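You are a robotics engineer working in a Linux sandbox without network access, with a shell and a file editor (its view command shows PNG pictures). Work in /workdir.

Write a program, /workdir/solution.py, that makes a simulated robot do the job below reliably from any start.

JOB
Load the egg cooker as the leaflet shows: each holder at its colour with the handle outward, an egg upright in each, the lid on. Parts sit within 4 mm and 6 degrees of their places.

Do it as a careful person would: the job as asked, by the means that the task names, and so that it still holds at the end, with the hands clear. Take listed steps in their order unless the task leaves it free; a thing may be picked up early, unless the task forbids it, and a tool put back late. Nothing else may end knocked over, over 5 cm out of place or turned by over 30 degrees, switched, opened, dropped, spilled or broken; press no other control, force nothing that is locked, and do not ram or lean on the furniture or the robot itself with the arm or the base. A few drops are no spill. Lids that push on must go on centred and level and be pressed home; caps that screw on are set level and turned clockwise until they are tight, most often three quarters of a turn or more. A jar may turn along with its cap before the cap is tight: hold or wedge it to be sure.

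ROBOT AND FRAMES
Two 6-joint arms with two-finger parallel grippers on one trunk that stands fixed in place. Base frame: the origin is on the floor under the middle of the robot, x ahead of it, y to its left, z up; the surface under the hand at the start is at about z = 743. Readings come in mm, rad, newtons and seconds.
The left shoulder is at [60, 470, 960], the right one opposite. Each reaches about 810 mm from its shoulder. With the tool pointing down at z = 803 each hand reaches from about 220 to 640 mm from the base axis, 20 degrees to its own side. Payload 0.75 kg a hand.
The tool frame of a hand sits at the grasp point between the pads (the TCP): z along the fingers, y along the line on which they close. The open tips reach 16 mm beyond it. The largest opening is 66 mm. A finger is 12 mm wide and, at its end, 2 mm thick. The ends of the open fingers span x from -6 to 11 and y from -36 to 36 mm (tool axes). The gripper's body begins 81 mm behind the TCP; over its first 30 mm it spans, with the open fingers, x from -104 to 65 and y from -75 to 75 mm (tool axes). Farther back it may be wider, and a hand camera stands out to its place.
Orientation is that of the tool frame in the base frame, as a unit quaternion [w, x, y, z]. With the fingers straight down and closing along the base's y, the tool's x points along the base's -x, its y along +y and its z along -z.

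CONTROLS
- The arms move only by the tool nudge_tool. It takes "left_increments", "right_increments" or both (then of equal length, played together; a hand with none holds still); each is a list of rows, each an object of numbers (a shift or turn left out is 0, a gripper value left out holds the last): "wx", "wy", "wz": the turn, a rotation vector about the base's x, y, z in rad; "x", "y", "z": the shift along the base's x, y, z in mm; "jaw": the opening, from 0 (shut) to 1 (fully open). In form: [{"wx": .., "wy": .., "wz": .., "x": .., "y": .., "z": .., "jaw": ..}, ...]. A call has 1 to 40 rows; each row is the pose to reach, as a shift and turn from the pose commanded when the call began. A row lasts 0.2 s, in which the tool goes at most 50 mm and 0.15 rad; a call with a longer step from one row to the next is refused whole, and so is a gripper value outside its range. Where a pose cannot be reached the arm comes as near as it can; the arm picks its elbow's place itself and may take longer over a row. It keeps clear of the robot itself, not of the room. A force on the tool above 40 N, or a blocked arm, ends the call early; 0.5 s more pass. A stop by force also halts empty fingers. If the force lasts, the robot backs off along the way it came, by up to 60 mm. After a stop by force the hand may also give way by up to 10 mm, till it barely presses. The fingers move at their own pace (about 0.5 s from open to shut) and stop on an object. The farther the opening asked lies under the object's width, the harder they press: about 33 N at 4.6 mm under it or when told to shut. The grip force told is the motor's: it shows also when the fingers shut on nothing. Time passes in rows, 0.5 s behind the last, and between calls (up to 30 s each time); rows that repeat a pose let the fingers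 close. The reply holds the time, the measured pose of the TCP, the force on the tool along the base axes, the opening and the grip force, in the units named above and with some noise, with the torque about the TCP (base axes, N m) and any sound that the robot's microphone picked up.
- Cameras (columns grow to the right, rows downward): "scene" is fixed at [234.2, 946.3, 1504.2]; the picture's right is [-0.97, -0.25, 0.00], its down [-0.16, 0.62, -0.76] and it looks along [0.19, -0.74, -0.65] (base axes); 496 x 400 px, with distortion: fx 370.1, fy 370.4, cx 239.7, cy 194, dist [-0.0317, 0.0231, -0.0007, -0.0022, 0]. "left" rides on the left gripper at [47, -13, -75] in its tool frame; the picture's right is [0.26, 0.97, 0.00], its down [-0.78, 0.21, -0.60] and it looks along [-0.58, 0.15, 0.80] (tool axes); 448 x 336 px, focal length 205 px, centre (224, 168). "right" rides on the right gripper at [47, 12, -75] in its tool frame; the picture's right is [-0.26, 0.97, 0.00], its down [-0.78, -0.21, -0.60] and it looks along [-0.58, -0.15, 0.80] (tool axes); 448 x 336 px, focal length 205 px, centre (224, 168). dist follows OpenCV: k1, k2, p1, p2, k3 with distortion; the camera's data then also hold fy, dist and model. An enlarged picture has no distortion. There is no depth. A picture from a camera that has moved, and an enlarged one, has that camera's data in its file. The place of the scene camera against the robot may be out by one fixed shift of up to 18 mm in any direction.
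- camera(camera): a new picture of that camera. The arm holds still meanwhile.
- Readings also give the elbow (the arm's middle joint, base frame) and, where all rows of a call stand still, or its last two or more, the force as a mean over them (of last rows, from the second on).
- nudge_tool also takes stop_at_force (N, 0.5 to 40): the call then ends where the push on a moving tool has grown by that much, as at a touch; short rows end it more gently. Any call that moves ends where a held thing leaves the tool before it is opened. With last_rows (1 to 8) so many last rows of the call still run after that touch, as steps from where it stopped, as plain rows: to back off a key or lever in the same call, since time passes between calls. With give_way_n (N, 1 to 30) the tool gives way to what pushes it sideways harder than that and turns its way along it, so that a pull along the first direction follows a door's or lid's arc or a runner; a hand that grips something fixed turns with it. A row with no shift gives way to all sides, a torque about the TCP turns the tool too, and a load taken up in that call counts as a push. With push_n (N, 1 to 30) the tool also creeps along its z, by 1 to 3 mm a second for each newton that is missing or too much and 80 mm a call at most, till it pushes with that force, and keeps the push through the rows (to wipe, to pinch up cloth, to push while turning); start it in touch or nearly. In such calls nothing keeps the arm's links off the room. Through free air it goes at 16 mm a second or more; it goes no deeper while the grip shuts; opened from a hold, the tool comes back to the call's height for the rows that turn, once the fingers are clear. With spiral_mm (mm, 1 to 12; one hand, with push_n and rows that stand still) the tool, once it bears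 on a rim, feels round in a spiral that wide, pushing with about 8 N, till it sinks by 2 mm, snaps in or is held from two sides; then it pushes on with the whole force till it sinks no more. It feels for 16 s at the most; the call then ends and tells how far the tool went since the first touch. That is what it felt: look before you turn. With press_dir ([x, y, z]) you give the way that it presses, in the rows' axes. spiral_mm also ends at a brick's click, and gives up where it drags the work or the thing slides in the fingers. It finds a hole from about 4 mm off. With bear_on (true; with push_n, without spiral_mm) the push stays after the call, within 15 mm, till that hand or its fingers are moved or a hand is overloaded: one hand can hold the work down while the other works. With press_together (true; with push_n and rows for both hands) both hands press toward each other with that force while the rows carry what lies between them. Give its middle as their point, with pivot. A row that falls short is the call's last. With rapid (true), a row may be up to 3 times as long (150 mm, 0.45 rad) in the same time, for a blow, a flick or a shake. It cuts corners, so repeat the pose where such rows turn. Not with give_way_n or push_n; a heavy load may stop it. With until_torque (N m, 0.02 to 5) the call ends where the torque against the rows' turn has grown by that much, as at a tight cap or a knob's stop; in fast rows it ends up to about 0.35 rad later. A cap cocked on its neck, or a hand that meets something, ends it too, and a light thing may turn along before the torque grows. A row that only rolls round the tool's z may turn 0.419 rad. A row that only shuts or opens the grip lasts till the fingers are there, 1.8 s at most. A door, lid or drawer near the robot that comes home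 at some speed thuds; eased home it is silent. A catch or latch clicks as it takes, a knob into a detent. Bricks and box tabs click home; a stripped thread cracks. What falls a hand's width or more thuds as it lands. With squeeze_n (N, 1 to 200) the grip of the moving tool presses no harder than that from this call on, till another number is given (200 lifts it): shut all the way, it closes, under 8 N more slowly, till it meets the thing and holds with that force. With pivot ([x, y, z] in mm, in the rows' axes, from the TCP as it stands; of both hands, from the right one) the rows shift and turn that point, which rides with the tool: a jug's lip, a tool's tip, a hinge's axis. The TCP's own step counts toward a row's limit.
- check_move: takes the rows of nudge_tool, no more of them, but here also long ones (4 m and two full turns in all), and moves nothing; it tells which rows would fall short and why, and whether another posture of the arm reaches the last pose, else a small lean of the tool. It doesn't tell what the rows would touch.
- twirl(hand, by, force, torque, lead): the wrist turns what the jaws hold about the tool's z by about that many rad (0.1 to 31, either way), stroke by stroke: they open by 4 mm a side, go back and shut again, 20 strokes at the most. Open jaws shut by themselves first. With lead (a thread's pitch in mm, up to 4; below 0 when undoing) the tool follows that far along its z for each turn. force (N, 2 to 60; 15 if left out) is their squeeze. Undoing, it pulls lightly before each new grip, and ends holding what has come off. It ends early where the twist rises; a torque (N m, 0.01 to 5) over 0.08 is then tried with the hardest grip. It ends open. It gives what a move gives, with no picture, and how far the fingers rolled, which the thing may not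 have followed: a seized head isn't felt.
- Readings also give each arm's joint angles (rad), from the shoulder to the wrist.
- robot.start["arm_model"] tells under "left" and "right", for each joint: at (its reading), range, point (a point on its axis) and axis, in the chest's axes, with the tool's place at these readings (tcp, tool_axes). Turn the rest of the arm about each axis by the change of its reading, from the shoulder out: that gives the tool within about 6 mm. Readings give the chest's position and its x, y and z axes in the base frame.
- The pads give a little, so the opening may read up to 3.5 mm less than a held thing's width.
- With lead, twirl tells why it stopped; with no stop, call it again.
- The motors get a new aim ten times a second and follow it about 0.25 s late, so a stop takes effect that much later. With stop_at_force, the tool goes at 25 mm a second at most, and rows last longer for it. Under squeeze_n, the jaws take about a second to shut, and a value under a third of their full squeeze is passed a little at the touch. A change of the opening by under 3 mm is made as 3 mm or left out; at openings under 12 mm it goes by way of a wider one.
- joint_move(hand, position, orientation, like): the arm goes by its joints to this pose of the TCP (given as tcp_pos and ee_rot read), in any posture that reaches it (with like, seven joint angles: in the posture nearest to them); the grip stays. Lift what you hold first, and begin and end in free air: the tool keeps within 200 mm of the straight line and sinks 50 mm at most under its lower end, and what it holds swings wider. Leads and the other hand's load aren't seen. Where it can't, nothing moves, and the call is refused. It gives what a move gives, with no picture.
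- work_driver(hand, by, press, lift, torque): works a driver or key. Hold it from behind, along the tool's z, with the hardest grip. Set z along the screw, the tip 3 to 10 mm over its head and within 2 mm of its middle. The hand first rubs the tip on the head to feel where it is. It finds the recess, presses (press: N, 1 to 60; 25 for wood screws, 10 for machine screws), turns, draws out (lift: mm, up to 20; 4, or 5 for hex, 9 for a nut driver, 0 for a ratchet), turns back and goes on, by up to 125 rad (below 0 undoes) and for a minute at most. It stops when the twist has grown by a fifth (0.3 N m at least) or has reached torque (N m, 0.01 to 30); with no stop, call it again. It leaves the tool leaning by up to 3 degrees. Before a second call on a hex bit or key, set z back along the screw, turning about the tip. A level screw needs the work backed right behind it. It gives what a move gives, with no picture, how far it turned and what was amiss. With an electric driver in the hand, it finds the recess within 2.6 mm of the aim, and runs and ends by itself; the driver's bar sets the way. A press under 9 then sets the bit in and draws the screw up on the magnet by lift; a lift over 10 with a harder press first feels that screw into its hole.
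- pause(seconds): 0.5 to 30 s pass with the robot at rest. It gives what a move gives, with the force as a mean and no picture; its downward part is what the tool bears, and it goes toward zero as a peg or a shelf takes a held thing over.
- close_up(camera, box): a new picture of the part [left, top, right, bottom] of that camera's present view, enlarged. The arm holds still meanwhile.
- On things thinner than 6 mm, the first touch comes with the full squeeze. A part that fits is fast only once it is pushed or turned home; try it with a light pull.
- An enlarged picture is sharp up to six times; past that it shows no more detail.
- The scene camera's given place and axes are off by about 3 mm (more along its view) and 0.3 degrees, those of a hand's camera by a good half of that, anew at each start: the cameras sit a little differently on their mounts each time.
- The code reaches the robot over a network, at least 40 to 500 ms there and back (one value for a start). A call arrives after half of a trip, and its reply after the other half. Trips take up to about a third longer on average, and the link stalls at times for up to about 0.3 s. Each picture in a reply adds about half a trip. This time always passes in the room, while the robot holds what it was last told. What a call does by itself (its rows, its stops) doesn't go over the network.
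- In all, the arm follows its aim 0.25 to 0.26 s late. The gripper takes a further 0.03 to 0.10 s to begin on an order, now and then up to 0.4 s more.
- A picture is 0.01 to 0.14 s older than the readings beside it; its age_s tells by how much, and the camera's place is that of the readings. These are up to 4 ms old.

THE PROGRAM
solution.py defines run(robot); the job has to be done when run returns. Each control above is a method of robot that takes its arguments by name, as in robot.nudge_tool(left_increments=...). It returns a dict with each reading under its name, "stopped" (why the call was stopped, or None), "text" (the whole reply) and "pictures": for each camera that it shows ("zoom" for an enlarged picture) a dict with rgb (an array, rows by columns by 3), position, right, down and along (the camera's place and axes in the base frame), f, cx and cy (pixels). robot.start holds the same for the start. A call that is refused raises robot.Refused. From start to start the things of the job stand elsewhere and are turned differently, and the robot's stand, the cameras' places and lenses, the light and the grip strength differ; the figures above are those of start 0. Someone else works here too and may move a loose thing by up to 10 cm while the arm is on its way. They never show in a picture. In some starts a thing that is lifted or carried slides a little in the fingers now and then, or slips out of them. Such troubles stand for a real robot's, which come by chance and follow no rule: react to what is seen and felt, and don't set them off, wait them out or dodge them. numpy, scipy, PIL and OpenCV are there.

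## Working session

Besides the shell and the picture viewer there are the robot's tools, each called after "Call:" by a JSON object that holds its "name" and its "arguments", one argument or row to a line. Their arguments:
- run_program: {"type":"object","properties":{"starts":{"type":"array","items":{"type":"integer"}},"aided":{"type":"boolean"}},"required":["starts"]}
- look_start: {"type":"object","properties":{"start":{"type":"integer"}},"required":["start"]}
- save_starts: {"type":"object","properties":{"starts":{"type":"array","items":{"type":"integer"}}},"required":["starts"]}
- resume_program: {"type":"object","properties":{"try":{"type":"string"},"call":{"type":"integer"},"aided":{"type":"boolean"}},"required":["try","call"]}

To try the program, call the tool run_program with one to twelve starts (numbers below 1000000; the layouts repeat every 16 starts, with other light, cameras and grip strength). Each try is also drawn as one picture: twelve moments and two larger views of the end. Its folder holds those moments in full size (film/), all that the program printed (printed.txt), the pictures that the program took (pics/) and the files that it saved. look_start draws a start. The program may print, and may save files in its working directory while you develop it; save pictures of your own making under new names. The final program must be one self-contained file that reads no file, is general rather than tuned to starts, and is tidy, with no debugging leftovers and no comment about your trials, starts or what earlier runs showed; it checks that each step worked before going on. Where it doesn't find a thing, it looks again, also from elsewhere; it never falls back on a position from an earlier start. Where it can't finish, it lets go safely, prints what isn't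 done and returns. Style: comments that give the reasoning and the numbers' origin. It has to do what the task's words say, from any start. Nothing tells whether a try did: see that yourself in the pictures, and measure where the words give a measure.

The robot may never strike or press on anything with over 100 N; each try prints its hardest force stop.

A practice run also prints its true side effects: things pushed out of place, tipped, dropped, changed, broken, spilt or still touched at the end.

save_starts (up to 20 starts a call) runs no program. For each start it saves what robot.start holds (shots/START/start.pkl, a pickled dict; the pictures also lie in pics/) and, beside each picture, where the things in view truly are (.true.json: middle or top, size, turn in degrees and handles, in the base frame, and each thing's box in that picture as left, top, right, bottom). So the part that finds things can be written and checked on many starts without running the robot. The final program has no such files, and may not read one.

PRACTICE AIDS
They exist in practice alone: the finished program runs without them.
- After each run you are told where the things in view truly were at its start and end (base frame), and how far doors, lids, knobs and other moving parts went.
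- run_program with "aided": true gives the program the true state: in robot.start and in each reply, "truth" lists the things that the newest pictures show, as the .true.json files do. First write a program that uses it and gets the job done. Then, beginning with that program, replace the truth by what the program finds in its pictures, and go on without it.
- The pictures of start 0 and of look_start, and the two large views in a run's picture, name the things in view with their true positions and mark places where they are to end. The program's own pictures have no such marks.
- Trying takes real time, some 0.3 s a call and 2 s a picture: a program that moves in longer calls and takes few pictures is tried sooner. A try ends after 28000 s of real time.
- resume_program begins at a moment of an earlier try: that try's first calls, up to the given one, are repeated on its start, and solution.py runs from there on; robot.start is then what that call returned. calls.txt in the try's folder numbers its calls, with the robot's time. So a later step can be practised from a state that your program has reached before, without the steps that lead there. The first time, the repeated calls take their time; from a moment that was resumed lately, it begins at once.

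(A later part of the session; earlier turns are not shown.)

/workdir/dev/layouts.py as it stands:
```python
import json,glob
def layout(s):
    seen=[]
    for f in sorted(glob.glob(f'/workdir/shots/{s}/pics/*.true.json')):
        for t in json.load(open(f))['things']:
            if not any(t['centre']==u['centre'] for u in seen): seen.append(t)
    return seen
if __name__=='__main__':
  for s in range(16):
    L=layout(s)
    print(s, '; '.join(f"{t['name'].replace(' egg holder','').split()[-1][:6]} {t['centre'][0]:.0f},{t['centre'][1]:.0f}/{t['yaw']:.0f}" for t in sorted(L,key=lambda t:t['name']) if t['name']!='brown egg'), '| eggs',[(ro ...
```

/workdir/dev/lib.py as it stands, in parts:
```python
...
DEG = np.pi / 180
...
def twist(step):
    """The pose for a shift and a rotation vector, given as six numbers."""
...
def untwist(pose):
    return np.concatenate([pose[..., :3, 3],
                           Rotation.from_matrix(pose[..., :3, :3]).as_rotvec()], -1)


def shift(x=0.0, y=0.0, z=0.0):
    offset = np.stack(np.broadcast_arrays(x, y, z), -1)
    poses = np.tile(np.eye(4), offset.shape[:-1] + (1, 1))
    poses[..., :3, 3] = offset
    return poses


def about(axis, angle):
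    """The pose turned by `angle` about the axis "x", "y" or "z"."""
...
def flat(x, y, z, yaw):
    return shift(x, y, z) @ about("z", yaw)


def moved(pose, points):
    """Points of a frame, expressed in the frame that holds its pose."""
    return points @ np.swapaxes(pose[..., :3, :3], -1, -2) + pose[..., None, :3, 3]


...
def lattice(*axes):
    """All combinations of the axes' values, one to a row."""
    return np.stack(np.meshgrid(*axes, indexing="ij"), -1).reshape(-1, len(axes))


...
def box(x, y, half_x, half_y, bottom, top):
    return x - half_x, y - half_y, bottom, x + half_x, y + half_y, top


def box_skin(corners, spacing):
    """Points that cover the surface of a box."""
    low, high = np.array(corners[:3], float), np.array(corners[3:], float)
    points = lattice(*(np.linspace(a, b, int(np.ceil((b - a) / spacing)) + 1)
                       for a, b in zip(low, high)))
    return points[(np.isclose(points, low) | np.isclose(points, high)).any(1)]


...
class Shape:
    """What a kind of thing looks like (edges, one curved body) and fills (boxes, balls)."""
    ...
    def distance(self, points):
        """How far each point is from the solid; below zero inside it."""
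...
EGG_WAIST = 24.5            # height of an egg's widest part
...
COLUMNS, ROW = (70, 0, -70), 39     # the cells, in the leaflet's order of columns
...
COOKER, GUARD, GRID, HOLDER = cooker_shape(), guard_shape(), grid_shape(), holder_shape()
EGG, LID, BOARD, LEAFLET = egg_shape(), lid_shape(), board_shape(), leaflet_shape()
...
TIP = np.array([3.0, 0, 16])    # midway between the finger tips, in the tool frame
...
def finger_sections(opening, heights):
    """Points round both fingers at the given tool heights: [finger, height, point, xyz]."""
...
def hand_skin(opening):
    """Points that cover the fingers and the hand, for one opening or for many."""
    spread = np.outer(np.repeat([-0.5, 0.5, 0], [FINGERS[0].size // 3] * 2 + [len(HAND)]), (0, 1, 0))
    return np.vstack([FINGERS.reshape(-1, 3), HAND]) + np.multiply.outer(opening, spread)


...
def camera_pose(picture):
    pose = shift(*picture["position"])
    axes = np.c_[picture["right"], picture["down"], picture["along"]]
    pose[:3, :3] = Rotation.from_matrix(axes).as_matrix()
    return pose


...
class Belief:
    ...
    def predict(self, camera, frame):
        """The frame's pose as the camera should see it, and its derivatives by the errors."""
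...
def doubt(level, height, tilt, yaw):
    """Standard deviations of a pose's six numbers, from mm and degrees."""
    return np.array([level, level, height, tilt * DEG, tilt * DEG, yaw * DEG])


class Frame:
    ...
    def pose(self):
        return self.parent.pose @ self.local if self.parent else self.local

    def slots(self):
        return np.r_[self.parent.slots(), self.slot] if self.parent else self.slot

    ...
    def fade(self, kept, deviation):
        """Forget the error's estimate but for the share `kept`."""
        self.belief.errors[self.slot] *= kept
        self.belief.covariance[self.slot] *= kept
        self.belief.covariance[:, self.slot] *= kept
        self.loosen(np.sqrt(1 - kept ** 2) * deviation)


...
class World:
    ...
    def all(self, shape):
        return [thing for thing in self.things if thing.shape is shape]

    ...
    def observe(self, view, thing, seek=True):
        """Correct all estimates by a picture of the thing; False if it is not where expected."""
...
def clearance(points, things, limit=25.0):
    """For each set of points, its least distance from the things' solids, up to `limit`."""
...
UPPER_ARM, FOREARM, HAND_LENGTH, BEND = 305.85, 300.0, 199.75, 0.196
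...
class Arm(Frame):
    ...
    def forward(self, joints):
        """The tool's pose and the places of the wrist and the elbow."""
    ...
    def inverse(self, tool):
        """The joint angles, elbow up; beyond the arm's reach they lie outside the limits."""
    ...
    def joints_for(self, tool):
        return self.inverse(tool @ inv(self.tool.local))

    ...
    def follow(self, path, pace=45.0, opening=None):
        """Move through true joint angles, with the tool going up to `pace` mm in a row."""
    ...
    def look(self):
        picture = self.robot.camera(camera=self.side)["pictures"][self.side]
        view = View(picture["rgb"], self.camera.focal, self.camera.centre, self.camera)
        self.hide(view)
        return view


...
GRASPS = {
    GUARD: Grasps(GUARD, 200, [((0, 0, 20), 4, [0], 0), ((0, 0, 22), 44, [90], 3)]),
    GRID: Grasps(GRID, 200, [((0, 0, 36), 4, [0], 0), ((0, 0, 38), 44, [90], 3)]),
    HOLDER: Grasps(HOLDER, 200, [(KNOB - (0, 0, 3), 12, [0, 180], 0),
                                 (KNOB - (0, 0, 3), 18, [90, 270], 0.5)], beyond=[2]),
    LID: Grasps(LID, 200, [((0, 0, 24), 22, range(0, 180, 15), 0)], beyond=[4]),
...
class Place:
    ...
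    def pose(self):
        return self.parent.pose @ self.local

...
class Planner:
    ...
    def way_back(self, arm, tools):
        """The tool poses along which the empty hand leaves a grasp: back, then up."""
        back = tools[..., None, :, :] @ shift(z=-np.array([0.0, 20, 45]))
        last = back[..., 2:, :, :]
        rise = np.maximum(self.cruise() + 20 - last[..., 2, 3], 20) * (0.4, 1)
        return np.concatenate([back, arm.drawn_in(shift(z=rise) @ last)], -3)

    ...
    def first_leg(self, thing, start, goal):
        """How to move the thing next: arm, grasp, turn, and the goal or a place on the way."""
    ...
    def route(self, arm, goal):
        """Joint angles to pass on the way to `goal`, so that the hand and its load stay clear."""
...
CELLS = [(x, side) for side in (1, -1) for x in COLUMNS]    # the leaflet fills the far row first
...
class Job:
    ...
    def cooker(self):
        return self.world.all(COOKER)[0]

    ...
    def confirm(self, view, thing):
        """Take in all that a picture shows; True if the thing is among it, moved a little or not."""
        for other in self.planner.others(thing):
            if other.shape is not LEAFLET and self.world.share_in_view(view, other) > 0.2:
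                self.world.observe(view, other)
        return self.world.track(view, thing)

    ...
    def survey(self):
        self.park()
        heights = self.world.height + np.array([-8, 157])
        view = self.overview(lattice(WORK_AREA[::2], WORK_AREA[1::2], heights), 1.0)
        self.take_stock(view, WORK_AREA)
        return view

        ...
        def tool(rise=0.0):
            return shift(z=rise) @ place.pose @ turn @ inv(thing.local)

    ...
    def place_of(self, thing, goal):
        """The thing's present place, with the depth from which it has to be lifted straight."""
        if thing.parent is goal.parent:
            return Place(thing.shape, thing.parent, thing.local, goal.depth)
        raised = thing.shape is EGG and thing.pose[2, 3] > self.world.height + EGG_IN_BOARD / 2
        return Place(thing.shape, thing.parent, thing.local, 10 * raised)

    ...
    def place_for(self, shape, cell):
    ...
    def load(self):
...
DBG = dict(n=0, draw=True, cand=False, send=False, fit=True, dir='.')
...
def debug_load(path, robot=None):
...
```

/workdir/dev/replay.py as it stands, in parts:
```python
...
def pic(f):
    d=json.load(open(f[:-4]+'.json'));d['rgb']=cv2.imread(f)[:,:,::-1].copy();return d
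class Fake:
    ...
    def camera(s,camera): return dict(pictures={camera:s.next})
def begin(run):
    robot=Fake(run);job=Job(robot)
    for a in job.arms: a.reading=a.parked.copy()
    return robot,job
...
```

```bash
cd /workdir && export OMP_NUM_THREADS=1 && python3 dev/replay.py runs/022_start5 -a | cut -c1-150 | tail -n 48
```

```text
   fit#37 right holder grid: q=0.84 hits=342 step=[-0.3  1.9 -2.2] [-0.3  0.2  0. ] s=7
   fit#38 right lid: q=0.89 hits=168 step=[0.1 0.2 0.5] [-0.1  0.   0. ] s=0
   fit#39 right yellow holder: q=0.94 hits=130 step=[0.  0.7 0.2] [0. 0. 0.] s=1
   fit#40 right cooker: q=0.94 hits=312 step=[-0.6 -0.5 -1.3] [ 0.1  0.1 -0. ] s=3
   fit#41 right element guard: q=0.60 hits=216 step=[-0.   0.5  3.6] [-0.2 -0.4  0.1] s=4
   fit#42 right holder grid: q=0.66 hits=270 step=[ 0.4  0.1 -1.6] [-0.1  0.1 -0.1] s=2
   fit#43 right lid: q=0.79 hits=86 step=[-0.4  0.1  0.2] [-0.1 -0.  -0. ] s=1
   fit#44 right black holder: q=0.86 hits=112 step=[0.7 0.1 1.2] [-0.1  0.   0. ] s=1
   fit#45 right yellow holder: q=0.97 hits=36 step=[0.  0.1 0.3] [-0. -0. -0.] s=0
   fit#46 right cooker: q=0.96 hits=392 step=[-0.1  0.3 -0.2] [-0.  -0.1  0. ] s=1
   fit#47 right element guard: q=0.61 hits=200 step=[-0.7  0.3  0.6] [ 0.  -0.1  0. ] s=1
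   fit#48 right holder grid: q=0.79 hits=331 step=[ 0.2  1.  -1. ] [-0.2  0.   0. ] s=3
   fit#49 right lid: q=0.86 hits=126 step=[-0.2  0.   0.2] [-0.  0.  0.] s=0
   fit#50 right yellow holder: q=0.95 hits=69 step=[-0.1  0.4  0.9] [-0.  0. -0.] s=1
   fit#51 right cooker: q=0.90 hits=352 step=[-0.3  0.1 -0.7] [ 0.  0. -0.] s=1
   fit#52 left holder grid: q=0.70 hits=309 step=[ -2.9  11.1 -34.4] [ 3.3  1.4 -1.3] s=12
   fit#53 left egg: q=0.81 hits=52 step=[-11.2   0.4  22.9] [-1.   0.5  0.1] s=31
   fit#54 left egg: q=0.87 hits=47 step=[-1.3  0.7  1. ] [-0.  -0.1  0.3] s=2
   fit#55 left blue holder: q=0.81 hits=92 step=[-0.2  0.3 -0. ] [-0. -0. -0.] s=0
   fit#56 left green holder: q=0.78 hits=84 step=[-0.2  0.3  0.1] [-0.  0. -0.] s=0
   fit#57 left black holder: q=0.87 hits=68 step=[-0.2  0.2 -0.1] [-0.1 -0.  -0. ] s=0
   fit#58 left yellow holder: q=0.92 hits=130 step=[ 0.1 -0.4 -0.1] [ 0.  0. -0.] s=1
   fit#59 left white holder: q=0.94 hits=47 step=[0.2 0.3 0.5] [ 0. -0.  0.] s=0
   fit#60 left cooker: q=0.93 hits=363 step=[0.3 0.1 0.1] [-0.1  0.1 -0. ] s=1
   fit#61 left element guard: q=0.99 hits=360 step=[-1.3 -2.9  2.8] [ 0.2  0.3 -0.6] s=3
   fit#62 left black holder: q=0.80 hits=103 step=[ 0.2 -0.8  1.3] [-0.1 -0.1  0. ] s=1
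   fit#63 left yellow holder: q=0.89 hits=96 step=[-0.1  0.   0.3] [-0.   0.1 -0. ] s=0
   fit#64 left cooker: q=0.96 hits=304 step=[ 0.4 -0.4 -0.5] [0.  0.1 0. ] s=1
   fit#65 left element guard: q=0.87 hits=229 step=[-3.7  4.7  1. ] [ 0.5 -0.1  0.4] s=15
   fit#66 left egg board: q=0.98 hits=50 step=[ 1.6 -0.9 -6.8] [ 0.2 -0.3 -0. ] s=15
   fit#67 left green holder: q=0.87 hits=117 step=[0.2 3.2 0.7] [-0.2 -0.   0.1] s=17
   fit#68 left black holder: q=0.42 hits=52 step=[-0.7  0.3 -0.6] [ 0.1 -0.2  0. ] s=3
   fit#69 left yellow holder: q=0.41 hits=24 step=[-0.2  0.1  0.1] [ 0. -0.  0.] s=0
   fit#70 left red holder: q=0.92 hits=118 step=[0.7 0.9 0.4] [-0.3  0.   0. ] s=4
   fit#71 left white holder: q=0.83 hits=85 step=[ 1.  -0.2  0.2] [-0.   0.2 -0.1] s=5
   fit#72 left cooker: q=0.93 hits=296 step=[-2.8 -0.6  3.3] [ 0.4 -0.5 -0.2] s=72
   fit#73 left element guard: q=0.98 hits=207 step=[ 4.1 -0.9  1.4] [ 0.1 -0.2 -0.2] s=15
   fit#74 left black holder: q=0.90 hits=113 step=[-1.1 -1.  -0.1] [ 0.1 -0.2 -0.1] s=5
   fit#75 left cooker: q=0.89 hits=267 step=[ 0.4 -0.4 -0.2] [ 0.1  0.  -0.1] s=2
   fit#76 left egg: q=0.86 hits=55 step=[-0.8 -0.9  4.4] [-0.2  0.1  0.5] s=6
   fit#77 left egg: q=0.80 hits=36 step=[ 0.1 -0.   0.4] [-0. -0. -0.] s=0
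   fit#78 left blue holder: q=0.77 hits=114 step=[-0.5 -0.7 -0.4] [-0. -0.  0.] s=1
   fit#79 left green holder: q=0.86 hits=44 step=[-0.2 -0.1  0.2] [ 0. -0.  0.] s=0
   fit#80 left black holder: q=0.91 hits=62 step=[ 0.3 -0.4  0.3] [0.1 0.  0. ] s=1
   fit#81 left yellow holder: q=0.97 hits=85 step=[-0.4  0.2 -0.2] [ 0.1 -0.   0. ] s=0
   fit#82 left white holder: q=0.79 hits=41 step=[ 0.  -0.1  0.1] [ 0. -0. -0.] s=0
   fit#83 left cooker: q=0.92 hits=325 step=[ 0.8 -0.2 -0.1] [-0.   0.1  0.1] s=2
runs/022_start5 [] offset [ 7.3 -3.9 -0.1] scatter [2.9 0.9 0.5] [-1.2 -0.  -0.1  2.2 -3.2 -2.5 -1.1  0.8 -1.4] [-0.9  0.2 -0.1  0.6  0.1 -4.   0.9  0
```

```bash
cd /workdir/dev && export OMP_NUM_THREADS=1 && cat > off8.py <<'E'
# free camera poses anchored on the truth -> joint errors per view
from replay import *
import lib
from layouts import layout
DBG.update(draw=False,screen=True,fit=False); lib.debug_say=lambda *a:0
out={}
for s in map(int,sys.argv[1:]):
    run=f'../runs/022_start{s}'
    robot,job=begin(run);job.survey();w=job.world;B=w.belief
    # anchor
    for t in layout(s):
        th=min(w.things,key=lambda x:norm(x.middle-t['centre']))
        if norm(th.middle-t['centre'])>25 or th.shape not in (HOLDER,GUARD,GRID,EGG): continue
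        for it in range(1):
            m=th.middle;J=np.zeros((3,len(B.errors)))
            for i in th.slots():
                B.errors[i]+=1e-5;J[:,i]=(th.middle-m)/1e-5;B.errors[i]-=1e-5
            S=J@B.covariance@J.T+np.eye(3)*0.4**2;K=B.covariance@J.T@inv(S)
            B.errors+=K@(t['centre']-m);B.covariance-=K@S@K.T
    print('start',s,job.cooker.pose[:3,3])
    for f in [f for f in robot.files if 'zoom' not in f][:10]:
        arm,v=look(job,f);arm.tool.fade(0,doubt(6,6,1,1))
        w.observe(v,job.cooker);job.confirm(v,job.cooker)
        cam=arm.camera.pose
        e=(arm.inverse(cam@inv(arm.camera.base))-arm.reading)/DEG
        ex,sl=B.predict(arm.camera,w.table);C=sl@B.covariance@sl.T
        out.setdefault((s,arm.side),[]).append((arm.reading.copy(),cam.copy(),arm.camera.base.copy()))
        np.set_printoptions(precision=2)
        print(arm.side,arm.reading,e)
    pickle.dump(out,open(f'/tmp/cams{sys.argv[1]}.pkl','wb'))
E
python3 off8.py 5 7 0 2 > /tmp/a.txt & python3 off8.py 3 4 6 8 > /tmp/b.txt; wait; cat /tmp/a.txt | head -22;  cat /tmp/b.txt | head -22
```

```text
start 5 [511.2 144.2 743.6]
right [0.73 0.34 1.01 0.37 1.33 0.12] [ 0.11  0.2  -0.54  0.32  0.48 -3.29]
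right [ 1.12  0.13  1.45 -0.2   0.77  1.94] [-0.28  0.    0.03  0.79  0.07 -3.94]
right [ 0.62  0.55  0.68  0.31  1.4  -1.82] [-0.12 -0.47  0.77  0.43 -0.14 -3.81]
right [ 1.4   0.63  0.7  -0.78  1.54 -0.88] [ 0.04  0.35 -0.23  0.35  0.49 -3.61]
right [ 1.05  0.1   1.49 -0.41  0.82 -1.49] [ 0.04 -0.04  0.21  0.02  0.24 -3.22]
left [-0.76 -0.37  1.79  0.12  1.26  0.02] [-3.25 -1.15  0.54  3.39 -1.93 -5.13]
left [-0.12  0.74  0.6  -0.77  1.83 -1.9 ] [-0.7  -4.31  7.64  2.65 -5.75 -0.1 ]
left [-0.92  0.65  0.57  0.47  1.88  2.13] [-1.51 -1.6   2.5   1.82 -3.43 -3.66]
left [-0.49  0.05  1.96 -0.51  0.54 -1.64] [-1.54 -1.76  1.87  2.69 -3.78 -3.8 ]
left [-0.03  0.71  0.81 -0.82  1.93  0.23] [-0.66 -3.21  5.25  2.77 -4.49 -0.88]
start 7 [593.64 153.87 746.09]
right [0.55 0.5  0.9  0.64 1.24 0.64] [-0.63  0.07  0.36  1.11  0.12  0.81]
right [ 0.89  0.27  1.25 -0.26  0.84 -1.81] [ 0.39  0.48 -0.88 -0.18  0.69  2.69]
right [ 0.97  0.28  1.23 -0.04  0.81  1.61] [-0.7  -0.56  1.34  1.2  -0.97  0.78]
right [ 0.85  0.52  0.72 -0.11  1.32 -1.2 ] [-0.    1.13 -2.3   0.4   1.31  1.62]
right [ 0.98  0.57  0.65 -0.05  1.34  0.86] [-0.8  -0.52  1.18  1.19 -0.6   0.9 ]
left [-0.84  0.56  1.15  0.58  1.26 -0.  ] [ 0.48 -2.8   4.34 -3.66 -4.02 -4.36]
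left [-0.13  0.43  1.12 -0.6   1.32 -2.1 ] [ 1.65 -3.03  4.42 -4.36 -4.61 -1.47]
left [-0.42  0.6   0.94 -0.1   1.36  2.23] [ 1.22 -3.31  5.1  -3.85 -5.33 -2.82]
left [-0.22 -0.34  1.97 -0.56  1.02 -0.6 ] [ 2.03 -2.83  2.24 -4.55 -2.56 -1.99]
left [-1.12  0.5   0.77  0.62  1.71 -1.9 ] [ 0.   -2.59  3.75 -4.15 -4.03 -4.02]
start 3 [516.   63.6 738.1]
right [ 0.67  0.67  0.96  0.44  1.1  -0.05] [ 0.75 -0.68  1.04 -1.07 -1.4   2.13]
right [ 1.2   0.42  0.83 -0.57  1.47 -1.98] [ 1.03 -0.2   0.2  -1.45 -0.44  2.71]
right [ 0.98 -0.11  1.76 -0.04  0.71  1.65] [ 1.03 -0.48  0.36 -1.9  -1.09  3.16]
right [0.49 0.67 0.78 0.71 1.34 1.73] [ 0.5  -0.4   0.69 -1.13 -1.12  1.82]
right [ 1.3   0.54  0.7  -0.44  1.55  1.64] [ 0.96 -0.4   0.28 -1.31 -0.93  2.68]
left [-0.56  0.7   0.77 -0.31  1.53  0.01] [-0.97  0.13 -0.16  2.46 -0.73 -2.18]
left [-0.67 -0.13  2.06  0.04  0.41  2.05] [-1.22 -0.22  0.32  3.42 -0.09 -3.16]
left [-0.7  -0.01  1.77 -0.18  0.68 -2.12] [-0.66 -0.53  1.13  2.41 -1.18 -1.8 ]
left [-1.25  0.61  0.52  0.74  1.91  1.63] [-1.68 -1.27  3.27  2.61 -1.41 -3.62]
left [-1.04  0.31  1.71  0.91  0.82  0.65] [-1.26  0.26  0.22  2.54 -0.12 -2.3 ]
start 4 [518.8  104.41 742.63]
right [0.64 0.22 1.2  0.42 1.31 0.01] [ 1.55  1.79 -2.18 -4.35  1.46  0.4 ]
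right [ 1.12  0.88  0.61 -0.53  1.2  -1.86] [ 1.3   2.66 -3.42 -3.91  2.1  -1.01]
right [ 1.06 -0.03  1.65 -0.08  0.7   1.82] [ 0.87  1.13 -0.23 -3.85  0.54 -0.54]
right [0.56 0.73 0.64 0.72 1.31 1.88] [ 1.24  1.46 -1.63 -4.06  1.21  0.23]
right [ 0.96 -0.04  1.67 -0.3   0.75 -1.61] [ 1.97  1.21 -0.46 -5.14  0.88  1.08]
left [-0.39  0.46  0.55 -0.36  2.01  0.01] [-1.08  1.69 -2.56  1.73  1.22 -2.56]
left [-1.03  0.32  1.61  0.85  0.92  1.98] [-0.4   0.63  0.34  2.55  0.58 -2.27]
left [-0.62 -0.09  1.83 -0.25  0.7  -1.98] [-0.36  0.68 -0.13  2.18  0.09 -1.83]
left [-0.39  0.4   0.65 -0.2   1.78  2.15] [-0.91  0.36 -0.02  1.87  0.58 -2.06]
left [-1.06 -0.23  1.73  0.45  1.28  0.4 ] [-1.32  1.2  -0.68  2.34  1.02 -2.37]
```

```bash
cd /workdir/dev && export OMP_NUM_THREADS=1 && cat > off9.py <<'E'
from lib import *
from scipy.optimize import least_squares
np.set_printoptions(precision=1,suppress=True,linewidth=200)
D={**pickle.load(open('/tmp/cams5.pkl','rb')),**pickle.load(open('/tmp/cams3.pkl','rb'))}
blocks=dict(joint=DEG*np.array([1,1,1,3,3,3]),mount=doubt(1.7,2.2,.2,.2),bshift=np.ones(3)*6,btilt=np.ones(2)*2*DEG,links=np.ones(3)*4,flex=np.ones(2)*.02,tshift=np.ones(3)*6,trot=np.ones(2)*3*DEG)
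def fk(q,side,P):
    g=lambda k:P.get(k,0*blocks[k])
    q=q+g('joint');L=np.array([UPPER_ARM,FOREARM,HAND_LENGTH])+g('links')
    q=q+np.r_[0,g('flex')[0]*(np.sin(q[1]+BEND)*.65+.35*np.sin(q[1]+q[2])),g('flex')[1]*np.sin(q[1]+q[2]),0,0,0]
    T=shift(60,470 if side=='left' else -470,960)@twist(np.r_[g('bshift'),g('btilt'),0])@about('z',q[0])@about('y',q[1]+BEND)@shift(z=L[0])@about('y',q[2]-BEND)@shift(z=L[1])@about('z',q[3])@about('y',q[4])@about('z',q[5])@shift(z=L[2])
    return T@twist(np.r_[g('tshift'),g('trot'),0])
for extra in ([],['bshift'],['btilt'],['links'],['flex'],['tshift'],['trot'],['bshift','btilt']):
    names=['joint','mount']+extra;row=[]
    for key,V in sorted(D.items()):
        def un(x):
            P={};i=0
            for n in names: k=len(blocks[n]);P[n]=x[i:i+k]*blocks[n];i+=k
            return P
        def res(x):
            P=un(x);c=shift(0,-100,280)
            return np.r_[np.concatenate([untwist(inv(cam@c)@fk(q,key[1],P)@base@twist(P['mount'])@c)/doubt(.4,.7,.12,.1) for q,cam,base in V]),x]
        r=least_squares(res,np.zeros(sum(len(blocks[n]) for n in names)));row.append(round(2*r.cost))
        if len(extra)==2: P=un(r.x);print(key,P['joint']/DEG,P['bshift'],P['btilt']/DEG)
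    print(extra,row)
E
python3 off9.py
```

```text
[] [31, 32, 172, 59, 87, 39, 164, 148, 692, 17, 38, 173, 621, 35, 21, 16]
['bshift'] [16, 24, 34, 19, 69, 14, 50, 38, 60, 11, 14, 24, 61, 25, 13, 5]
['btilt'] [13, 27, 134, 46, 37, 34, 38, 65, 608, 7, 34, 85, 497, 35, 9, 9]
['links'] [28, 30, 68, 27, 81, 20, 93, 82, 160, 17, 26, 121, 124, 23, 16, 11]
['flex'] [26, 31, 161, 53, 81, 37, 128, 135, 628, 17, 38, 140, 459, 26, 21, 12]
['tshift'] [27, 29, 164, 54, 83, 37, 160, 144, 688, 17, 35, 171, 601, 30, 21, 15]
['trot'] [31, 30, 171, 57, 87, 37, 163, 148, 689, 16, 38, 171, 616, 33, 21, 16]
(0, 'left') [-0.7 -0.   0.3  1.6 -1.3  0.4] [-1.2  0.5  0.3] [ 0.2 -0.2]
(0, 'right') [ 0.3  0.6 -0.4 -0.7 -0.   0.3] [-0.5  1.4 -2.7] [ 0.3 -0.3]
(2, 'left') [ 1.1 -0.4 -0.1 -4.1 -0.5  1.1] [-0.9  5.7 -0.5] [-0.1  0.3]
(2, 'right') [ 0.4  0.3 -0.1 -1.6  1.8 -1.5] [3.8 1.8 1. ] [-0.4 -0.3]
(3, 'left') [-1.1  0.5  0.3  2.1 -0.6 -2.3] [ 1.6  2.8 -1.1] [ 0.1 -0.8]
(3, 'right') [ 0.6  0.1 -0.4 -1.3 -0.7  2.2] [-2.7  0.1 -1.8] [-0.   0.1]
(4, 'left') [-0.4  1.1  0.1  1.5  0.4 -1.8] [ 1.5 -0.3  1.8] [-0. -1.]
(4, 'right') [ 1.   0.5  0.3 -3.4  0.7 -0.3] [2.8 2.8 0.6] [-0.3 -0.7]
(5, 'left') [-0.4 -0.2 -0.5  1.9 -3.  -2.3] [-12.5  -2.   -0. ] [0.4 0.5]
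(5, 'right') [-0.2  0.1 -0.   0.7  0.2 -3.7] [-0.1  0.1 -0.1] [-0.1 -0.2]
(6, 'left') [ 0.2 -0.2 -0.  -0.7  0.9  1.6] [ 2.8  1.9 -0.2] [0.1 0.3]
(6, 'right') [-0.4  0.2  0.3  1.  -2.2  3. ] [-6.4 -0.7  0.5] [-0.2 -0.4]
(7, 'left') [ 1.5 -0.1  0.1 -4.2 -3.6 -2.5] [-12.4   2.9   1. ] [0.1 0.1]
(7, 'right') [-0.2  0.5 -0.7  0.6  0.4  1.6] [-1.5 -2.8  1. ] [ 0.  -0.1]
(8, 'left') [-0.2 -0.3 -0.1  0.8 -0.2  2.4] [-1.3 -0.2 -0.2] [0.  0.3]
(8, 'right') [-0.6  0.  -0.8  2.   1.5 -0.2] [ 1.6 -1.9 -0.5] [-0.1  0.1]
['bshift', 'btilt'] [8, 19, 18, 10, 25, 13, 16, 10, 46, 7, 13, 9, 59, 25, 5, 5]
```

```bash
cd /workdir && tail -n 4 runs/022_start2/calls.txt | cut -c1-400; tail -n 22 runs/022_start2/printed.txt | cut -c1-200; tail -n 5 runs/022_start6/printed.txt | cut -c1-300
```

```text
104 184.3 s nudge_tool
105 184.4 s camera
106 185.7 s nudge_tool
107 185.8 s camera
    ~~~~~~~~~~^^^^^^^^^^^^^^^^^^^^^^^^^^^^^
  File "solution.py", line 1534, in bring
    self.pick(arm, thing, start, grasp, turn)
    ~~~~~~~~~^^^^^^^^^^^^^^^^^^^^^^^^^^^^^^^^
  File "solution.py", line 1422, in pick
    self.travel(arm, arm.joints_for(way()[-1]), width + start.gap)
    ~~~~~~~~~~~^^^^^^^^^^^^^^^^^^^^^^^^^^^^^^^^^^^^^^^^^^^^^^^^^^^
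  File "solution.py", line 1403, in travel
    arm.follow(self.planner.route(arm, joints), 25 if arm.held else 38, opening)
    ~~~~~~~~~~^^^^^^^^^^^^^^^^^^^^^^^^^^^^^^^^^^^^^^^^^^^^^^^^^^^^^^^^^^^^^^^^^^
  File "solution.py", line 1006, in follow
    self.send(part, opening)
    ~~~~~~~~~^^^^^^^^^^^^^^^
  File "solution.py", line 983, in send
    self.read(self.robot.nudge_tool(**{f"{self.side}_increments": rows}, **options))
              ~~~~~~~~~~~~~~~~~~~~~^^^^^^^^^^^^^^^^^^^^^^^^^^^^^^^^^^^^^^^^^^^^^^^^
           ~~~~~~~~~~~~^^
Refused: row 24 steps farther than a row can; nothing moved
           ~~~~~~~~~~~~^^
Refused: row 12 steps farther than a row can; nothing moved
```

```bash
cd /workdir/dev && export OMP_NUM_THREADS=1 && python3 - <<'E'
from lib import *
DBG['screen']=True
np.set_printoptions(precision=2)
job=debug_load('../runs/022_start2/job01.pkl');pl=job.planner;w=job.world
th=w.all(GRID)[0];goal=job.place_for(GRID,None);start=job.place_of(th,goal)
arm,g,turn,t=pl.first_leg(th,start,goal)
way=pl.way_back(arm,th.pose@turn@GRASPS[GRID].poses[g])
r=pl.route(arm,arm.joints_for(way[-1]));print(arm.joints,r)
def send(c,o):
    P=arm.forward(np.vstack([arm.command,c]))[0];s=untwist(inv(P[:-1])@P[1:]);print(norm(s[:,:3],axis=1).max(),norm(s[:,3:],axis=1).max());print(untwist(P@inv(P[0]))[-5:]);arm.command=c[-1]
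arm.send=send;arm.follow(r,38)
E
```

```text
[0] plan holder grid take [2.1 inf] leave [0.03  inf] -> left 4.7 goal tilt 44 w 44.0 up in tool [-39.71   0.   -41.3 ]
[-0.55  0.95  0.57 -0.08  1.57 -2.09] [array([-0.55,  0.9 ,  0.56, -0.08,  1.63, -2.09]), array([-0.07,  0.78,  0.98, -0.01,  0.62,  0.01]), array([-0.07,  0.81,  1.02, -0.01,  0.54,  0.02])]
50.17047786788346 0.09029497303622
[[1172.86  926.4   116.68    0.54   -0.59   -1.33]
 [1238.08  965.09  170.12    0.6    -0.6    -1.4 ]
 [1300.01 1000.78  228.47    0.67   -0.61   -1.46]
 [1358.24 1033.17  291.26    0.74   -0.61   -1.52]
 [1342.64 1021.86  221.13    0.71   -0.59   -1.54]]
```

```bash
cd /workdir && grep -n "TROUBLE\|saved" runs/022_start8/log.txt | cut -c1-100; awk '/saved 13/{f=1} f' runs/022_start8/log.txt | grep -v "fit#" | head -0; n=$(grep -n "TROUBLE" runs/022_start8/log.txt | head -1 | cut -d: -f1); head -n $n runs/022_start8/log.txt | grep -v "fit#" | tail -n 40 | cut -c1-190
```

```text
48:saved 0 t = 133.5
74:saved 1 t = 171.3
99:saved 2 t = 213.1
126:saved 3 t = 253.5
151:saved 4 t = 294.3
198:saved 5 t = 397.0
223:saved 6 t = 433.3
248:saved 7 t = 473.9
322:saved 8 t = 609.1
367:saved 9 t = 731.3
413:saved 10 t = 848.4
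457:saved 11 t = 981.3
501:saved 12 t = 1125.1
546:saved 13 t = 1246.7
619:[1462] TROUBLE the egg does not go down into its place
673:saved 14 t = 1555.4
707:saved 15 t = 1605.1
[1300] put costs 0.0
[1304] in hand True 41.3 [ 1.7  0.2  5.2  0.4 -0.7 -0.1] est [319.6   0.4 945.1] tilt 0.3 truth [([319.0, -1.0, 942.0], 1, -51.0)]
[1309] in hand True 41.3 [ 1.6  0.2  5.4  0.5 -0.7 -0. ] est [320.8  -0.9 778.5] tilt 0.1 truth [([320.0, -1.0, 774.0], 0, -51.0)]
[1311] hover [-0.4  0.7  5.8 -0.2 -0.2  0. ]
[1312] hover [-0.2 -0.1  2.4 -0.3  0.2  0. ]
[1313] down 1.5 [-0.1  0.8  1.9  0.  -0.   0. ] [1.4, 3.8, -2.1]
[1314] down 1 [ 0.2  0.2  0.8  0.1 -0.2 -0. ] [0.2, 1.2, 0.2]
[1314] before release est [320.2   0.2 769.3] tilt 0.2 truth [([320.0, 0.0, 766.0], 0, -51.0)]
[1320] left True [ 0.2 -0.1  1.1 -0.4 -0.   0. ] est [320.2  -0.1 769.6] tilt 0.4 truth [([319.0, -1.0, 765.0], 0, -51.0)]
[1320] plan egg take [0. 0.] leave [6.7 inf] -> left 8.0 goal tilt 15 w 43.0 up in tool [  5.8  13.9 -55.3]
[1357] at grasp [ 0.3 -0.2  0.4  0.1  0.1 -0.1]
[1361] closed 42.2 [ 0.4 -0.6  2.5  0.2  0.2 -0.1] est [319.4  -0.2 769.1] tilt 0.1 truth [([320.0, -1.0, 765.0], 2, -51.0)]
[1365] in hand True 42.2 [ 1.  -0.3  2.2  1.1 -0.2 -0.2] 
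[1365] put costs 8.578818817671872
[1369] in hand True 42.2 [ 1.  -0.1  2.1  1.7 -0.1 -0.3] est [483.3 275.1 945.5] tilt 0.6 truth [([483.0, 276.0, 941.0], 0, -112.0)]
[1373] in hand True 42.2 [ 1.1  0.   2.1  1.9 -0.1 -0.2] 
[1376] hover [ 0.9 -0.2 11.2  0.2 -0.1 -0. ]
[1392] hover [-1.  -1.3 10.1 -0.5  0.3 -0. ]
[1393] down 0 [-3.1 -2.2 10.7 -0.6  0.8 -0. ] [-1.0, 2.1, 14.5]
[1394] press 2.5 [-3.4 -2.9 10.5 -0.7  1.1 -0. ] [-1.6, 1.5, 17.0]
[1395] down 14 [ 0.   0.7 12.9  0.4  0.1  0. ] [0.2, 0.9, -3.5]
[1395] in hand False 42.2 [ 1.1  0.   2.1  1.9 -0.1 -0.2] 
[1397] hover [-0.3 -0.4 12.5  0.   0.2 -0. ]
[1413] hover [-2.1  0.3 11.8 -0.1  0.4 -0. ]
[1414] down 0 [-2.6 -2.9 11.6 -0.8  1.  -0. ] [-3.7, 2.4, 17.7]
[1416] press 2.5 [-2.8 -2.5 11.6 -0.7  1.  -0. ] [-4.3, 3.3, 18.3]
[1417] down 14 [-1.2 -0.4 13.5 -0.   0.2 -0. ] [-1.6, 1.3, -1.0]
[1417] in hand False 42.2 [ 1.1  0.   2.1  1.9 -0.1 -0.2] 
[1417] hover [-0.7  0.3 13.2 -0.1  0.3 -0. ]
[1434] hover [-2.9 -2.  11.4 -0.8  0.6 -0. ]
[1435] down 0 [-2.3 -1.  11.  -0.3  0.6 -0. ] [-8.0, 4.2, 17.7]
[1437] press 2.5 [-3.5 -2.2 10.7 -0.6  1.  -0. ] [-3.5, 2.9, 19.6]
[1438] down 14 [-1.  -0.7 15.2  0.2  0.1  0. ] [-1.5, 0.0, -2.5]
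[1438] in hand True 42.2 [-2.4 -0.8  3.4  2.8  3.2  0.3] 
[1441] hover [-0.5 -0.7 12.7  0.1 -0.   0. ]
[1457] hover [-1.8 -3.3 12.7 -0.9  0.6 -0. ]
[1459] down 0 [-2.6 -3.  12.6 -0.8  0.8 -0. ] [-6.6, 3.5, 18.4]
[1461] press 2.5 [-3.8 -3.3 11.6 -0.7  1.1 -0. ] [-5.1, 4.4, 20.3]
[1462] down 14 [ 0.4  2.1 12.5  0.7 -0.1  0. ] [-0.6, -0.6, -1.6]
[1462] TROUBLE the egg does not go down into its place
```

```bash
cd /workdir/dev && export OMP_NUM_THREADS=1 && cat > off10.py <<'E'
from replay import *
import re
run='../runs/022_start8'
job=debug_load(run+'/job13.pkl');w=job.world;arm=job.arms[0]
calls={int(l.split()[0]):float(l.split()[1]) for l in open(run+'/calls.txt') if l[0].isdigit()}
fs=[f for f in sorted(glob.glob(run+'/pics/*_left.png')) if 1372<calls.get(int(os.path.basename(f).split('_')[0]),0)<1440]
print(fs)
for f in fs[-3:]:
    p=pic(f);arm.reading=arm.inverse(camera_pose(p)@inv(arm.camera.base));T=arm.tool.pose
    L=inv(job.cooker.pose)@T;print(L[:3].round(2).tolist())
    skin=np.vstack([finger_sections(42.2,np.arange(16,-73,-2.)).reshape(-1,3)]+[box_skin(b,3) for b in [box(0,0,19,77,-100,-73),box(0,0,34,45,-104,-95),box(52,0,13,26,-96,-74),box(-88,0,27,27,-138,-93),box(-14,0,28,20,-135,-88)]])
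    for th in w.things:
        if th.shape in (HOLDER,COOKER,GRID) or th.shape is EGG and th.parent is not w.table:
            d=th.shape.distance(moved(inv(th.pose)@T,skin))
            if d.min()<16:
                print('   ',th,round(d.min(),1),skin[d.argmin()].round(),'coarse',clearance(moved(T,hand_skin(42.2))[None],[th]).round(1), 'knob top in tool',moved(inv(T)@th.pose,np.array([[0,29,114.]])).round() if th.shape is HOLDER else '')
E
python3 off10.py
```

```text
['../runs/022_start8/pics/902_left.png', '../runs/022_start8/pics/904_left.png', '../runs/022_start8/pics/906_left.png', '../runs/022_start8/pics/915_left.png', '../runs/022_start8/pics/917_left.png', '../runs/022_start8/pics/919_left.png', '../runs/022_start8/pics/921_left.png', '../runs/022_start8/pics/923_left.png']
[[-0.31, -0.92, -0.25, -68.14], [-0.94, 0.33, -0.03, -26.8], [0.11, 0.22, -0.97, 214.51]]
[[-0.31, -0.92, -0.25, -68.14], [-0.94, 0.33, -0.03, -26.8], [0.11, 0.22, -0.97, 214.41]]
[[-0.32, -0.92, -0.23, -68.07], [-0.94, 0.33, -0.03, -34.75], [0.11, 0.21, -0.97, 100.25]]
    cooker 3.0 [12. 30. -2.] coarse [2.9] knob top in tool 
    egg 16.0 [-16. -38. -22.] coarse [16.1] knob top in tool 
    yellow holder 1.4 [ 10. -68. -73.] coarse [2.6] knob top in tool [[ 15. -61. -69.]]
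    red holder 14.8 [ 27.  26. -50.] coarse [15.] knob top in tool [[ 38.   3. -53.]]
```

```bash
cd /workdir/dev && export OMP_NUM_THREADS=1 && cat > off11.py <<'E'
from lib import *
import sys
HB=Shape(boxes=[box(0,0,19,77,-100,-73),box(0,0,34,45,-104,-95),box(52,0,13,26,-96,-74),box(-88,0,27,27,-138,-93),box(-14,0,28,20,-135,-88)])
HP=[flat(x,s*ROW,42,(s-1)*np.pi/2) for x,s in CELLS]
knobs=np.vstack([moved(p,box_skin(box(0,29,9,6,88,114),6)) for p in HP]);knobs=knobs[(knobs[:,2]>155)|(knobs[:,2]<131)]
def rooms(T,op):
    f=moved(np.float32(T),np.float32(finger_sections(op,np.arange(16,-73,-4.)).reshape(-1,3)));n=len(T)
    P=f.reshape(-1,3)
    c=COOKER.distance(P).reshape(n,-1).min(1)
    h=np.min([HOLDER.distance(moved(inv(p),P)).reshape(n,-1).min(1) for p in (HP[0],HP[1],HP[3],HP[4])],0)
    k=HB.distance(moved(inv(T),knobs).reshape(-1,3)).reshape(n,-1).min(1)
    return np.c_[c,h,k]
rows=lattice(np.arange(0,360,5),np.arange(-48,49,4),np.arange(-20,21,4))
for up,beyond,side in [(0,1,0),(4,0,0),(8,0,0),(4,0,4)]:
    def G(az,lean,roll): return shift(70,39,47.5+EGG_WAIST+up)@about('z',az*DEG)@about('x',roll*DEG)@about('y',np.pi+lean*DEG)@shift(x=side*np.sign(lean),z=beyond)@shift(*-TIP)
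    T=G(*rows.T);ok=(T[:,0,2]>-.1)&(T[:,1,2]>-.1);T=T[ok];R=rows[ok]
    r=rooms(T,46.);m=r.min(1)
    print(up,beyond,side)
    for mr in (0,8,20):
      for lo,hi in ((0,90),(90,180),(180,270),(270,360)):
        k=(np.abs(R[:,2])<=mr)&(R[:,0]>=lo)&(R[:,0]<hi);i=np.argmax(np.where(k,m,-99))
        if m[i]>-2: print('  roll<=',mr,R[i],r[i],(m[k]>2).sum())
E
python3 off11.py
```

```text
0 1 0
  roll<= 0 [ 60 -40   0] [2.2 4.4 2.7] 2
  roll<= 0 [210  48   0] [6.  1.2 4.1] 0
  roll<= 8 [ 60 -36  -4] [3.9 2.9 3.5] 9
  roll<= 8 [105   8  -8] [-0.7 -0.5  1.2] 0
  roll<= 8 [210  48  -4] [8.3 1.9 2.7] 0
  roll<= 8 [345   8   8] [-0.7 -0.6  5.6] 0
  roll<= 20 [ 60 -36  -4] [3.9 2.9 3.5] 9
  roll<= 20 [ 90  -8 -12] [ 1.4  2.  14. ] 0
  roll<= 20 [265   8  12] [2.1 2.  5.3] 1
  roll<= 20 [270   4  12] [1.5 2.4 7.3] 0
4 0 0
  roll<= 0 [ 55 -32   0] [3.5 9.8 5.7] 5
  roll<= 0 [225  12   0] [1.8 3.4 2.5] 0
  roll<= 8 [ 65 -32  -8] [5.1 6.4 8.2] 24
  roll<= 8 [90 -4 -8] [0.3 1.2 7.3] 0
  roll<= 8 [210  48  -4] [8.7 2.6 2.1] 1
  roll<= 8 [270   0   8] [0.4 1.4 7. ] 0
  roll<= 20 [ 65 -32  -8] [5.1 6.4 8.2] 69
  roll<= 20 [ 90 -12 -16] [ 4.5  4.9 20.1] 27
  roll<= 20 [265  12  12] [3.3 6.6 6.2] 6
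  roll<= 20 [270   8  16] [4.6 5.3 9.6] 17
8 0 0
  roll<= 0 [ 50 -28   0] [4.6 9.6 6.3] 13
  roll<= 0 [130   0   0] [-1.   0.8 13. ] 0
  roll<= 0 [225  12   0] [2.9 3.4 6.4] 1
  roll<= 0 [315  -4   0] [-1.  -0.7  9.5] 0
  roll<= 8 [ 55 -32  -4] [6.  8.2 6.1] 51
  roll<= 8 [90 -4 -8] [1.4 1.2 8.3] 0
  roll<= 8 [215  20  -4] [4.5 3.1 2.9] 5
  roll<= 8 [270   0   8] [1.5 1.4 7.5] 0
  roll<= 20 [ 75 -28 -16] [7.7 7.4 8.9] 106
  roll<= 20 [ 90 -12 -20] [ 7.3  7.3 18.4] 41
  roll<= 20 [265  12  12] [3.9 7.4 7.1] 16
  roll<= 20 [275  12  20] [5.4 7.3 7.1] 35
4 0 4
  roll<= 0 [ 50 -32   0] [3.3 6.8 3.6] 2
  roll<= 0 [215  48   0] [7.7 2.1 0.6] 0
  roll<= 8 [ 60 -36  -8] [6.  5.8 5.9] 20
  roll<= 8 [90 -4 -8] [0.4 0.6 3.3] 0
  roll<= 8 [260  16   8] [1.1 6.  1.9] 0
  roll<= 8 [270   0   8] [0.4 1.4 7. ] 0
  roll<= 20 [ 70 -32 -12] [5.9 6.8 9.7] 85
  roll<= 20 [ 90 -16 -16] [ 4.4  5.6 17.2] 36
  roll<= 20 [265  12  12] [3.4 3.6 6.2] 3
  roll<= 20 [270  12  16] [4.5 5.7 7.9] 15
```

```bash
cd /workdir && python3 - <<'E'
import re,glob,numpy as np
np.set_printoptions(precision=1,suppress=True,linewidth=200)
for f in sorted(glob.glob('runs/022_start[3468]/log.txt')):
    print(f)
    for l in open(f):
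        if ' plan ' in l: name=l.split('plan ')[1].split(' take')[0].split()[-1];side=l.split('-> ')[1].split()[0][0];tilt=l.split('tilt ')[1].split()[0]
        if 'at grasp' in l: a=np.array(re.findall(r'\[([^\]]*)\]',l)[1].split(),float)
        if ' closed' in l:
            b=np.array(re.findall(r'\[([^\]]*)\]',l)[1].split(),float);pend=True
        if 'in hand' in l and pend:
            pend=False;c=np.array(re.findall(r'\[([^\]]*)\]',l)[1].split(),float)
            print('  ',name[:4],side,tilt,a[:3],(b-a)[:3],c[:3],end=' |' if name=='egg' and side=='r' else '\n')
E
```

```text
runs/022_start3/log.txt
   guar l 10 [0.1 0.5 0. ] [0. 0. 0.] [-0.1  0.2 -0. ]
   grid l 15 [ 0.7 -0.8 -0.3] [ 0.1 -0.3  0.5] [0.6 0.3 0.3]
   hold r 0 [-0.1  0.2 -0.4] [0.4 0.3 0.8] [-0.4  0.4  0.3]
   hold l 54 [-0.   0.4 -0.2] [ 0.4 -0.1  0.4] [ 1.3 -0.7  0.5]
   hold r 29 [0.4 1.  0.4] [ 1.7 -1.  -0.1] [-2.8  0.   1.5]
   hold l 34 [ 0.1 -0.3  0.5] [-0.2  0.  -0.9] [2.1 0.2 0.3]
   hold r 0 [ 0.9 -0.3 -0.7] [0.6 0.2 1. ] [-0.   1.1 -1. ]
   hold l 20 [ 0.2 -0.7 -0.2] [0.2 0.5 1. ] [-1.6 -1.1 -1.6]
   hold r 20 [-0.3  0.5 -0.3] [-1.1 -1.2 -1.1] [ 0.3 -0.7 -1.5]
   hold r 34 [-0.6 -0.1  0.2] [ 0.  -0.4  0. ] [ 0.6 -0.   0.7]
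   hold r 5 [ 0.2 -0.2 -1.4] [0.5 0.8 3.2] [ 1.4 -1.3  1.9]
   hold l 0 [ 0.4 -0.6  0.2] [-0.2  0.6  0. ] [0.7 0.2 0.4]
   egg r 0 [ 0.5 -0.1  0.2] [ 0.7 -0.8 -0.1] [ 1.2 -0.1  0.1] |   egg l 31 [ 0.4  0.3 -1.5] [-0.9  0.7 -2.9] [-2.3  0.2 -5.1]
   egg r 0 [ 0.9 -0.   0.7] [ 0.  -0.1 -1.1] [ 0.5 -0.1 -0.3] |   egg l 18 [-0.5 -0.2 -0.6] [-1.9 -0.7 -1.7] [-0.8  0.1 -3.3]
   egg r 6 [-0.5  0.1  1.4] [-0.7  0.9  0.8] [-0.2  0.1  2. ] |   egg l 25 [ 0.2 -0.2 -0.6] [-0.4 -0.5 -0.5] [ 0.1  0.4 -1.4]
runs/022_start4/log.txt
   guar l 0 [ 0.3  0.4 -0.4] [0.6 0.6 0.8] [ 0.5 -0.4  0. ]
   grid l 24 [ 0.1 -0.8  1.1] [ 1.3 -0.4  1.4] [-0.9  0.1  2.1]
   hold r 0 [-0.2 -0.7  0.5] [ 0.4 -0.6  0. ] [ 0.5 -0.4  0.4]
   hold l 44 [ 0.3 -0.5 -0.7] [-0.3  0.6  0. ] [-0.4 -0.7 -0.5]
   hold r 44 [-1.1 -0.6  0.6] [ 3.7 -1.  -3. ] [ 1.9  0.8 -3.4]
   hold l 24 [ 0.1 -0.4  0.1] [ 0.  -0.3 -0.1] [ 1.   0.2 -0.4]
   hold r 0 [-0.9  0.1  0.1] [0.  0.5 0. ] [-0.3 -0.2 -1.8]
   hold l 10 [ 0.6  0.4 -0.4] [-0.1  0.1 -0.5] [ 0.1 -0.8 -0.1]
   hold r 15 [-0.2  0.5 -0.8] [-0.8 -0.3 -1.1] [ 0.1  2.3 -1.5]
   hold l 15 [ 0.2 -0.6 -0.2] [-0.2 -0.5 -0.9] [-0.2  0.7 -1.1]
   hold l 20 [-0.3  0.6 -0.1] [ 0.7 -1.4  1. ] [ 1.  -0.8  1.5]
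   hold r 15 [ 0.4  0.  -0.5] [1.5 1.1 2.3] [ 2.3 -1.5  1.3]
   hold l 0 [-0.3  0.9 -0.7] [-0.4 -0.6  1. ] [-0.5  0.9 -0.2]
   egg r 0 [0.5 0.2 0.2] [0.2 0.  0. ] [ 0.5  0.3 -0.2] |   egg l 31 [-0.3 -0.5 -0.5] [ 0.3 -0.2  1. ] [-0.9 -0.2 -0.8]
   egg r 0 [-0.  -0.3  0.5] [-0.3 -0.2  1.1] [-0.4 -0.1  0.8] |   egg l 12 [-0.7  0.2 -0.8] [0.8 0.8 1.1] [-0.2 -0.3 -0.3]
   egg r 0 [ 0.4 -0.3  0.4] [-0.4  0.4  0. ] [-0.5 -0.3 -0.4] |   egg l 30 [-1.   0.3  0. ] [0.9 0.3 0.9] [-0.9 -0.1  0.9]
   egg r 0 [0.9 0.1 0.3] [1.8 0.3 2. ] [ 2.8 -0.1  1.2] |   egg l 14 [-0.2 -0.  -0.4] [-0.1  0.3 -0.2] [ 0.2  0.  -0.3]
   egg r 12 [-0.5  0.2 -1.4] [0.2 0.  1.2] [ 0.   0.  -0.8] |   egg l 6 [-0.1  0.2  1. ] [-0.7 -1.1  0. ] [-0.8 -0.   1.1]
   egg r 42 [ 0.1  0.4 -0.3] [0.8 0.7 0.6] [ 0.4 -0.1 -0.4] |   egg l 15 [-0.3 -0.4 -0.1] [-1.  -0.9  0.5] [-0.2 -0.2  1.1]
   lid l 20 [-0.4 -1.  -0.3] [-0.2 -2.7 -1.4] [-0.4 -1.2 -1.6]
runs/022_start6/log.txt
   guar l 0 [-0.6  0.3  0.2] [-0.6 -0.3  0. ] [-0.7 -0.1 -0.3]
   grid l 29 [-0.7  0.8 -0.3] [-1.4 -0.9  0.1] [ 1.6 -0.2  1.8]
   hold l 39 [1.1 0.  0.6] [ 0.2 -0.4  0. ] [-6.1  0.1 -0.2]
   hold l 39 [ 0.4 -0.4  0. ] [0.5 1.2 0. ] [ 1.5 -0.7  0.1]
runs/022_start8/log.txt
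   guar l 0 [-0.8 -0.2 -1.4] [ 1.2 -0.1  0. ] [ 0.9  0.1 -1.6]
   grid l 20 [ 0.2 -0.6  0.7] [-1.6 -0.2 -1.8] [-0.2  0.2 -1.4]
   hold l 39 [-1.2 -0.6 -0.4] [ 1.2 -0.4  0.6] [-0.1  0.4  0. ]
   hold l 34 [ 0.6 -0.2 -0.1] [-0.3  0.5  0. ] [ 3.  -1.   1.1]
   hold r 0 [-0.7 -0.3 -0.8] [ 0.3 -0.3  0.8] [ 0.4 -0.2 -0.1]
   hold l 0 [0.  0.1 0. ] [0. 0. 0.] [ 0.1 -0.2 -0.1]
   hold l 10 [-0.6 -0.3 -0.2] [ 0.4  0.3 -2.7] [-1.5  0.  -3.3]
   hold l 0 [-0.7  0.8 -1. ] [0.7 1.  0.5] [ 0.8  0.5 -0.3]
   hold r 10 [ 1.2 -0.1  0.9] [-0.4  0.  -2.1] [ 0.4 -1.5 -0.7]
   hold l 0 [0.9 0.2 0.6] [0.5 0.  0.2] [ 2.2 -0.1  1. ]
   egg r 0 [-0.9 -0.4  0.2] [-0.2  0.8 -0.1] [-2.1 -0.  -0. ] |   egg l 19 [-0.6 -0.2 -0.4] [0. 0. 0.] [-0.2  0.4 -1. ]
   egg r 0 [-0.3 -0.  -0.2] [1.2 0.1 0.3] [ 0.6 -0.1 -2.3] |   egg l 0 [-0.4 -0.3 -0.1] [-0.2  0.1  1.4] [-0.3  0.3  0.9]
   egg r 0 [ 0.9 -0.  -0.5] [ 0.   0.  -0.1] [-0.6  0.7 -0.2] |   egg l 15 [-0.3  0.   0.2] [0.6 0.6 0. ] [1.1 0.  0.4]
   egg r 0 [ 0.1 -0.1 -1.5] [ 0.4  0.1 -0.1] [-0.6  0.5 -1.3] |   egg l 31 [-0.8 -0.1 -0.8] [ 0.9 -0.4  0. ] [ 1.2  0.3 -1. ]
   egg r 6 [1.  0.1 0.9] [0.4 0.1 0. ] [1.2 0.6 1.6] |   egg l 6 [ 0.1 -0.  -0.7] [-1.  -0.6  0.1] [ 0.8 -0.3 -0.6]
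   egg r 12 [ 0.3 -0.3  0.1] [-3.   0.4  3.7] [1.7 0.1 5.1] |   egg l 15 [ 0.3 -0.2  0.4] [ 0.1 -0.4  2.1] [ 1.  -0.3  2.2]
   egg l 15 [-1.4  0.6  1.1] [ 0.7 -1.4 -3.6] [-0.5  0.4 -2.4]
   lid l 20 [ 0.8 -0.2 -0.2] [0.7 0.6 0. ] [-0.1  1.8 -0.9]
```

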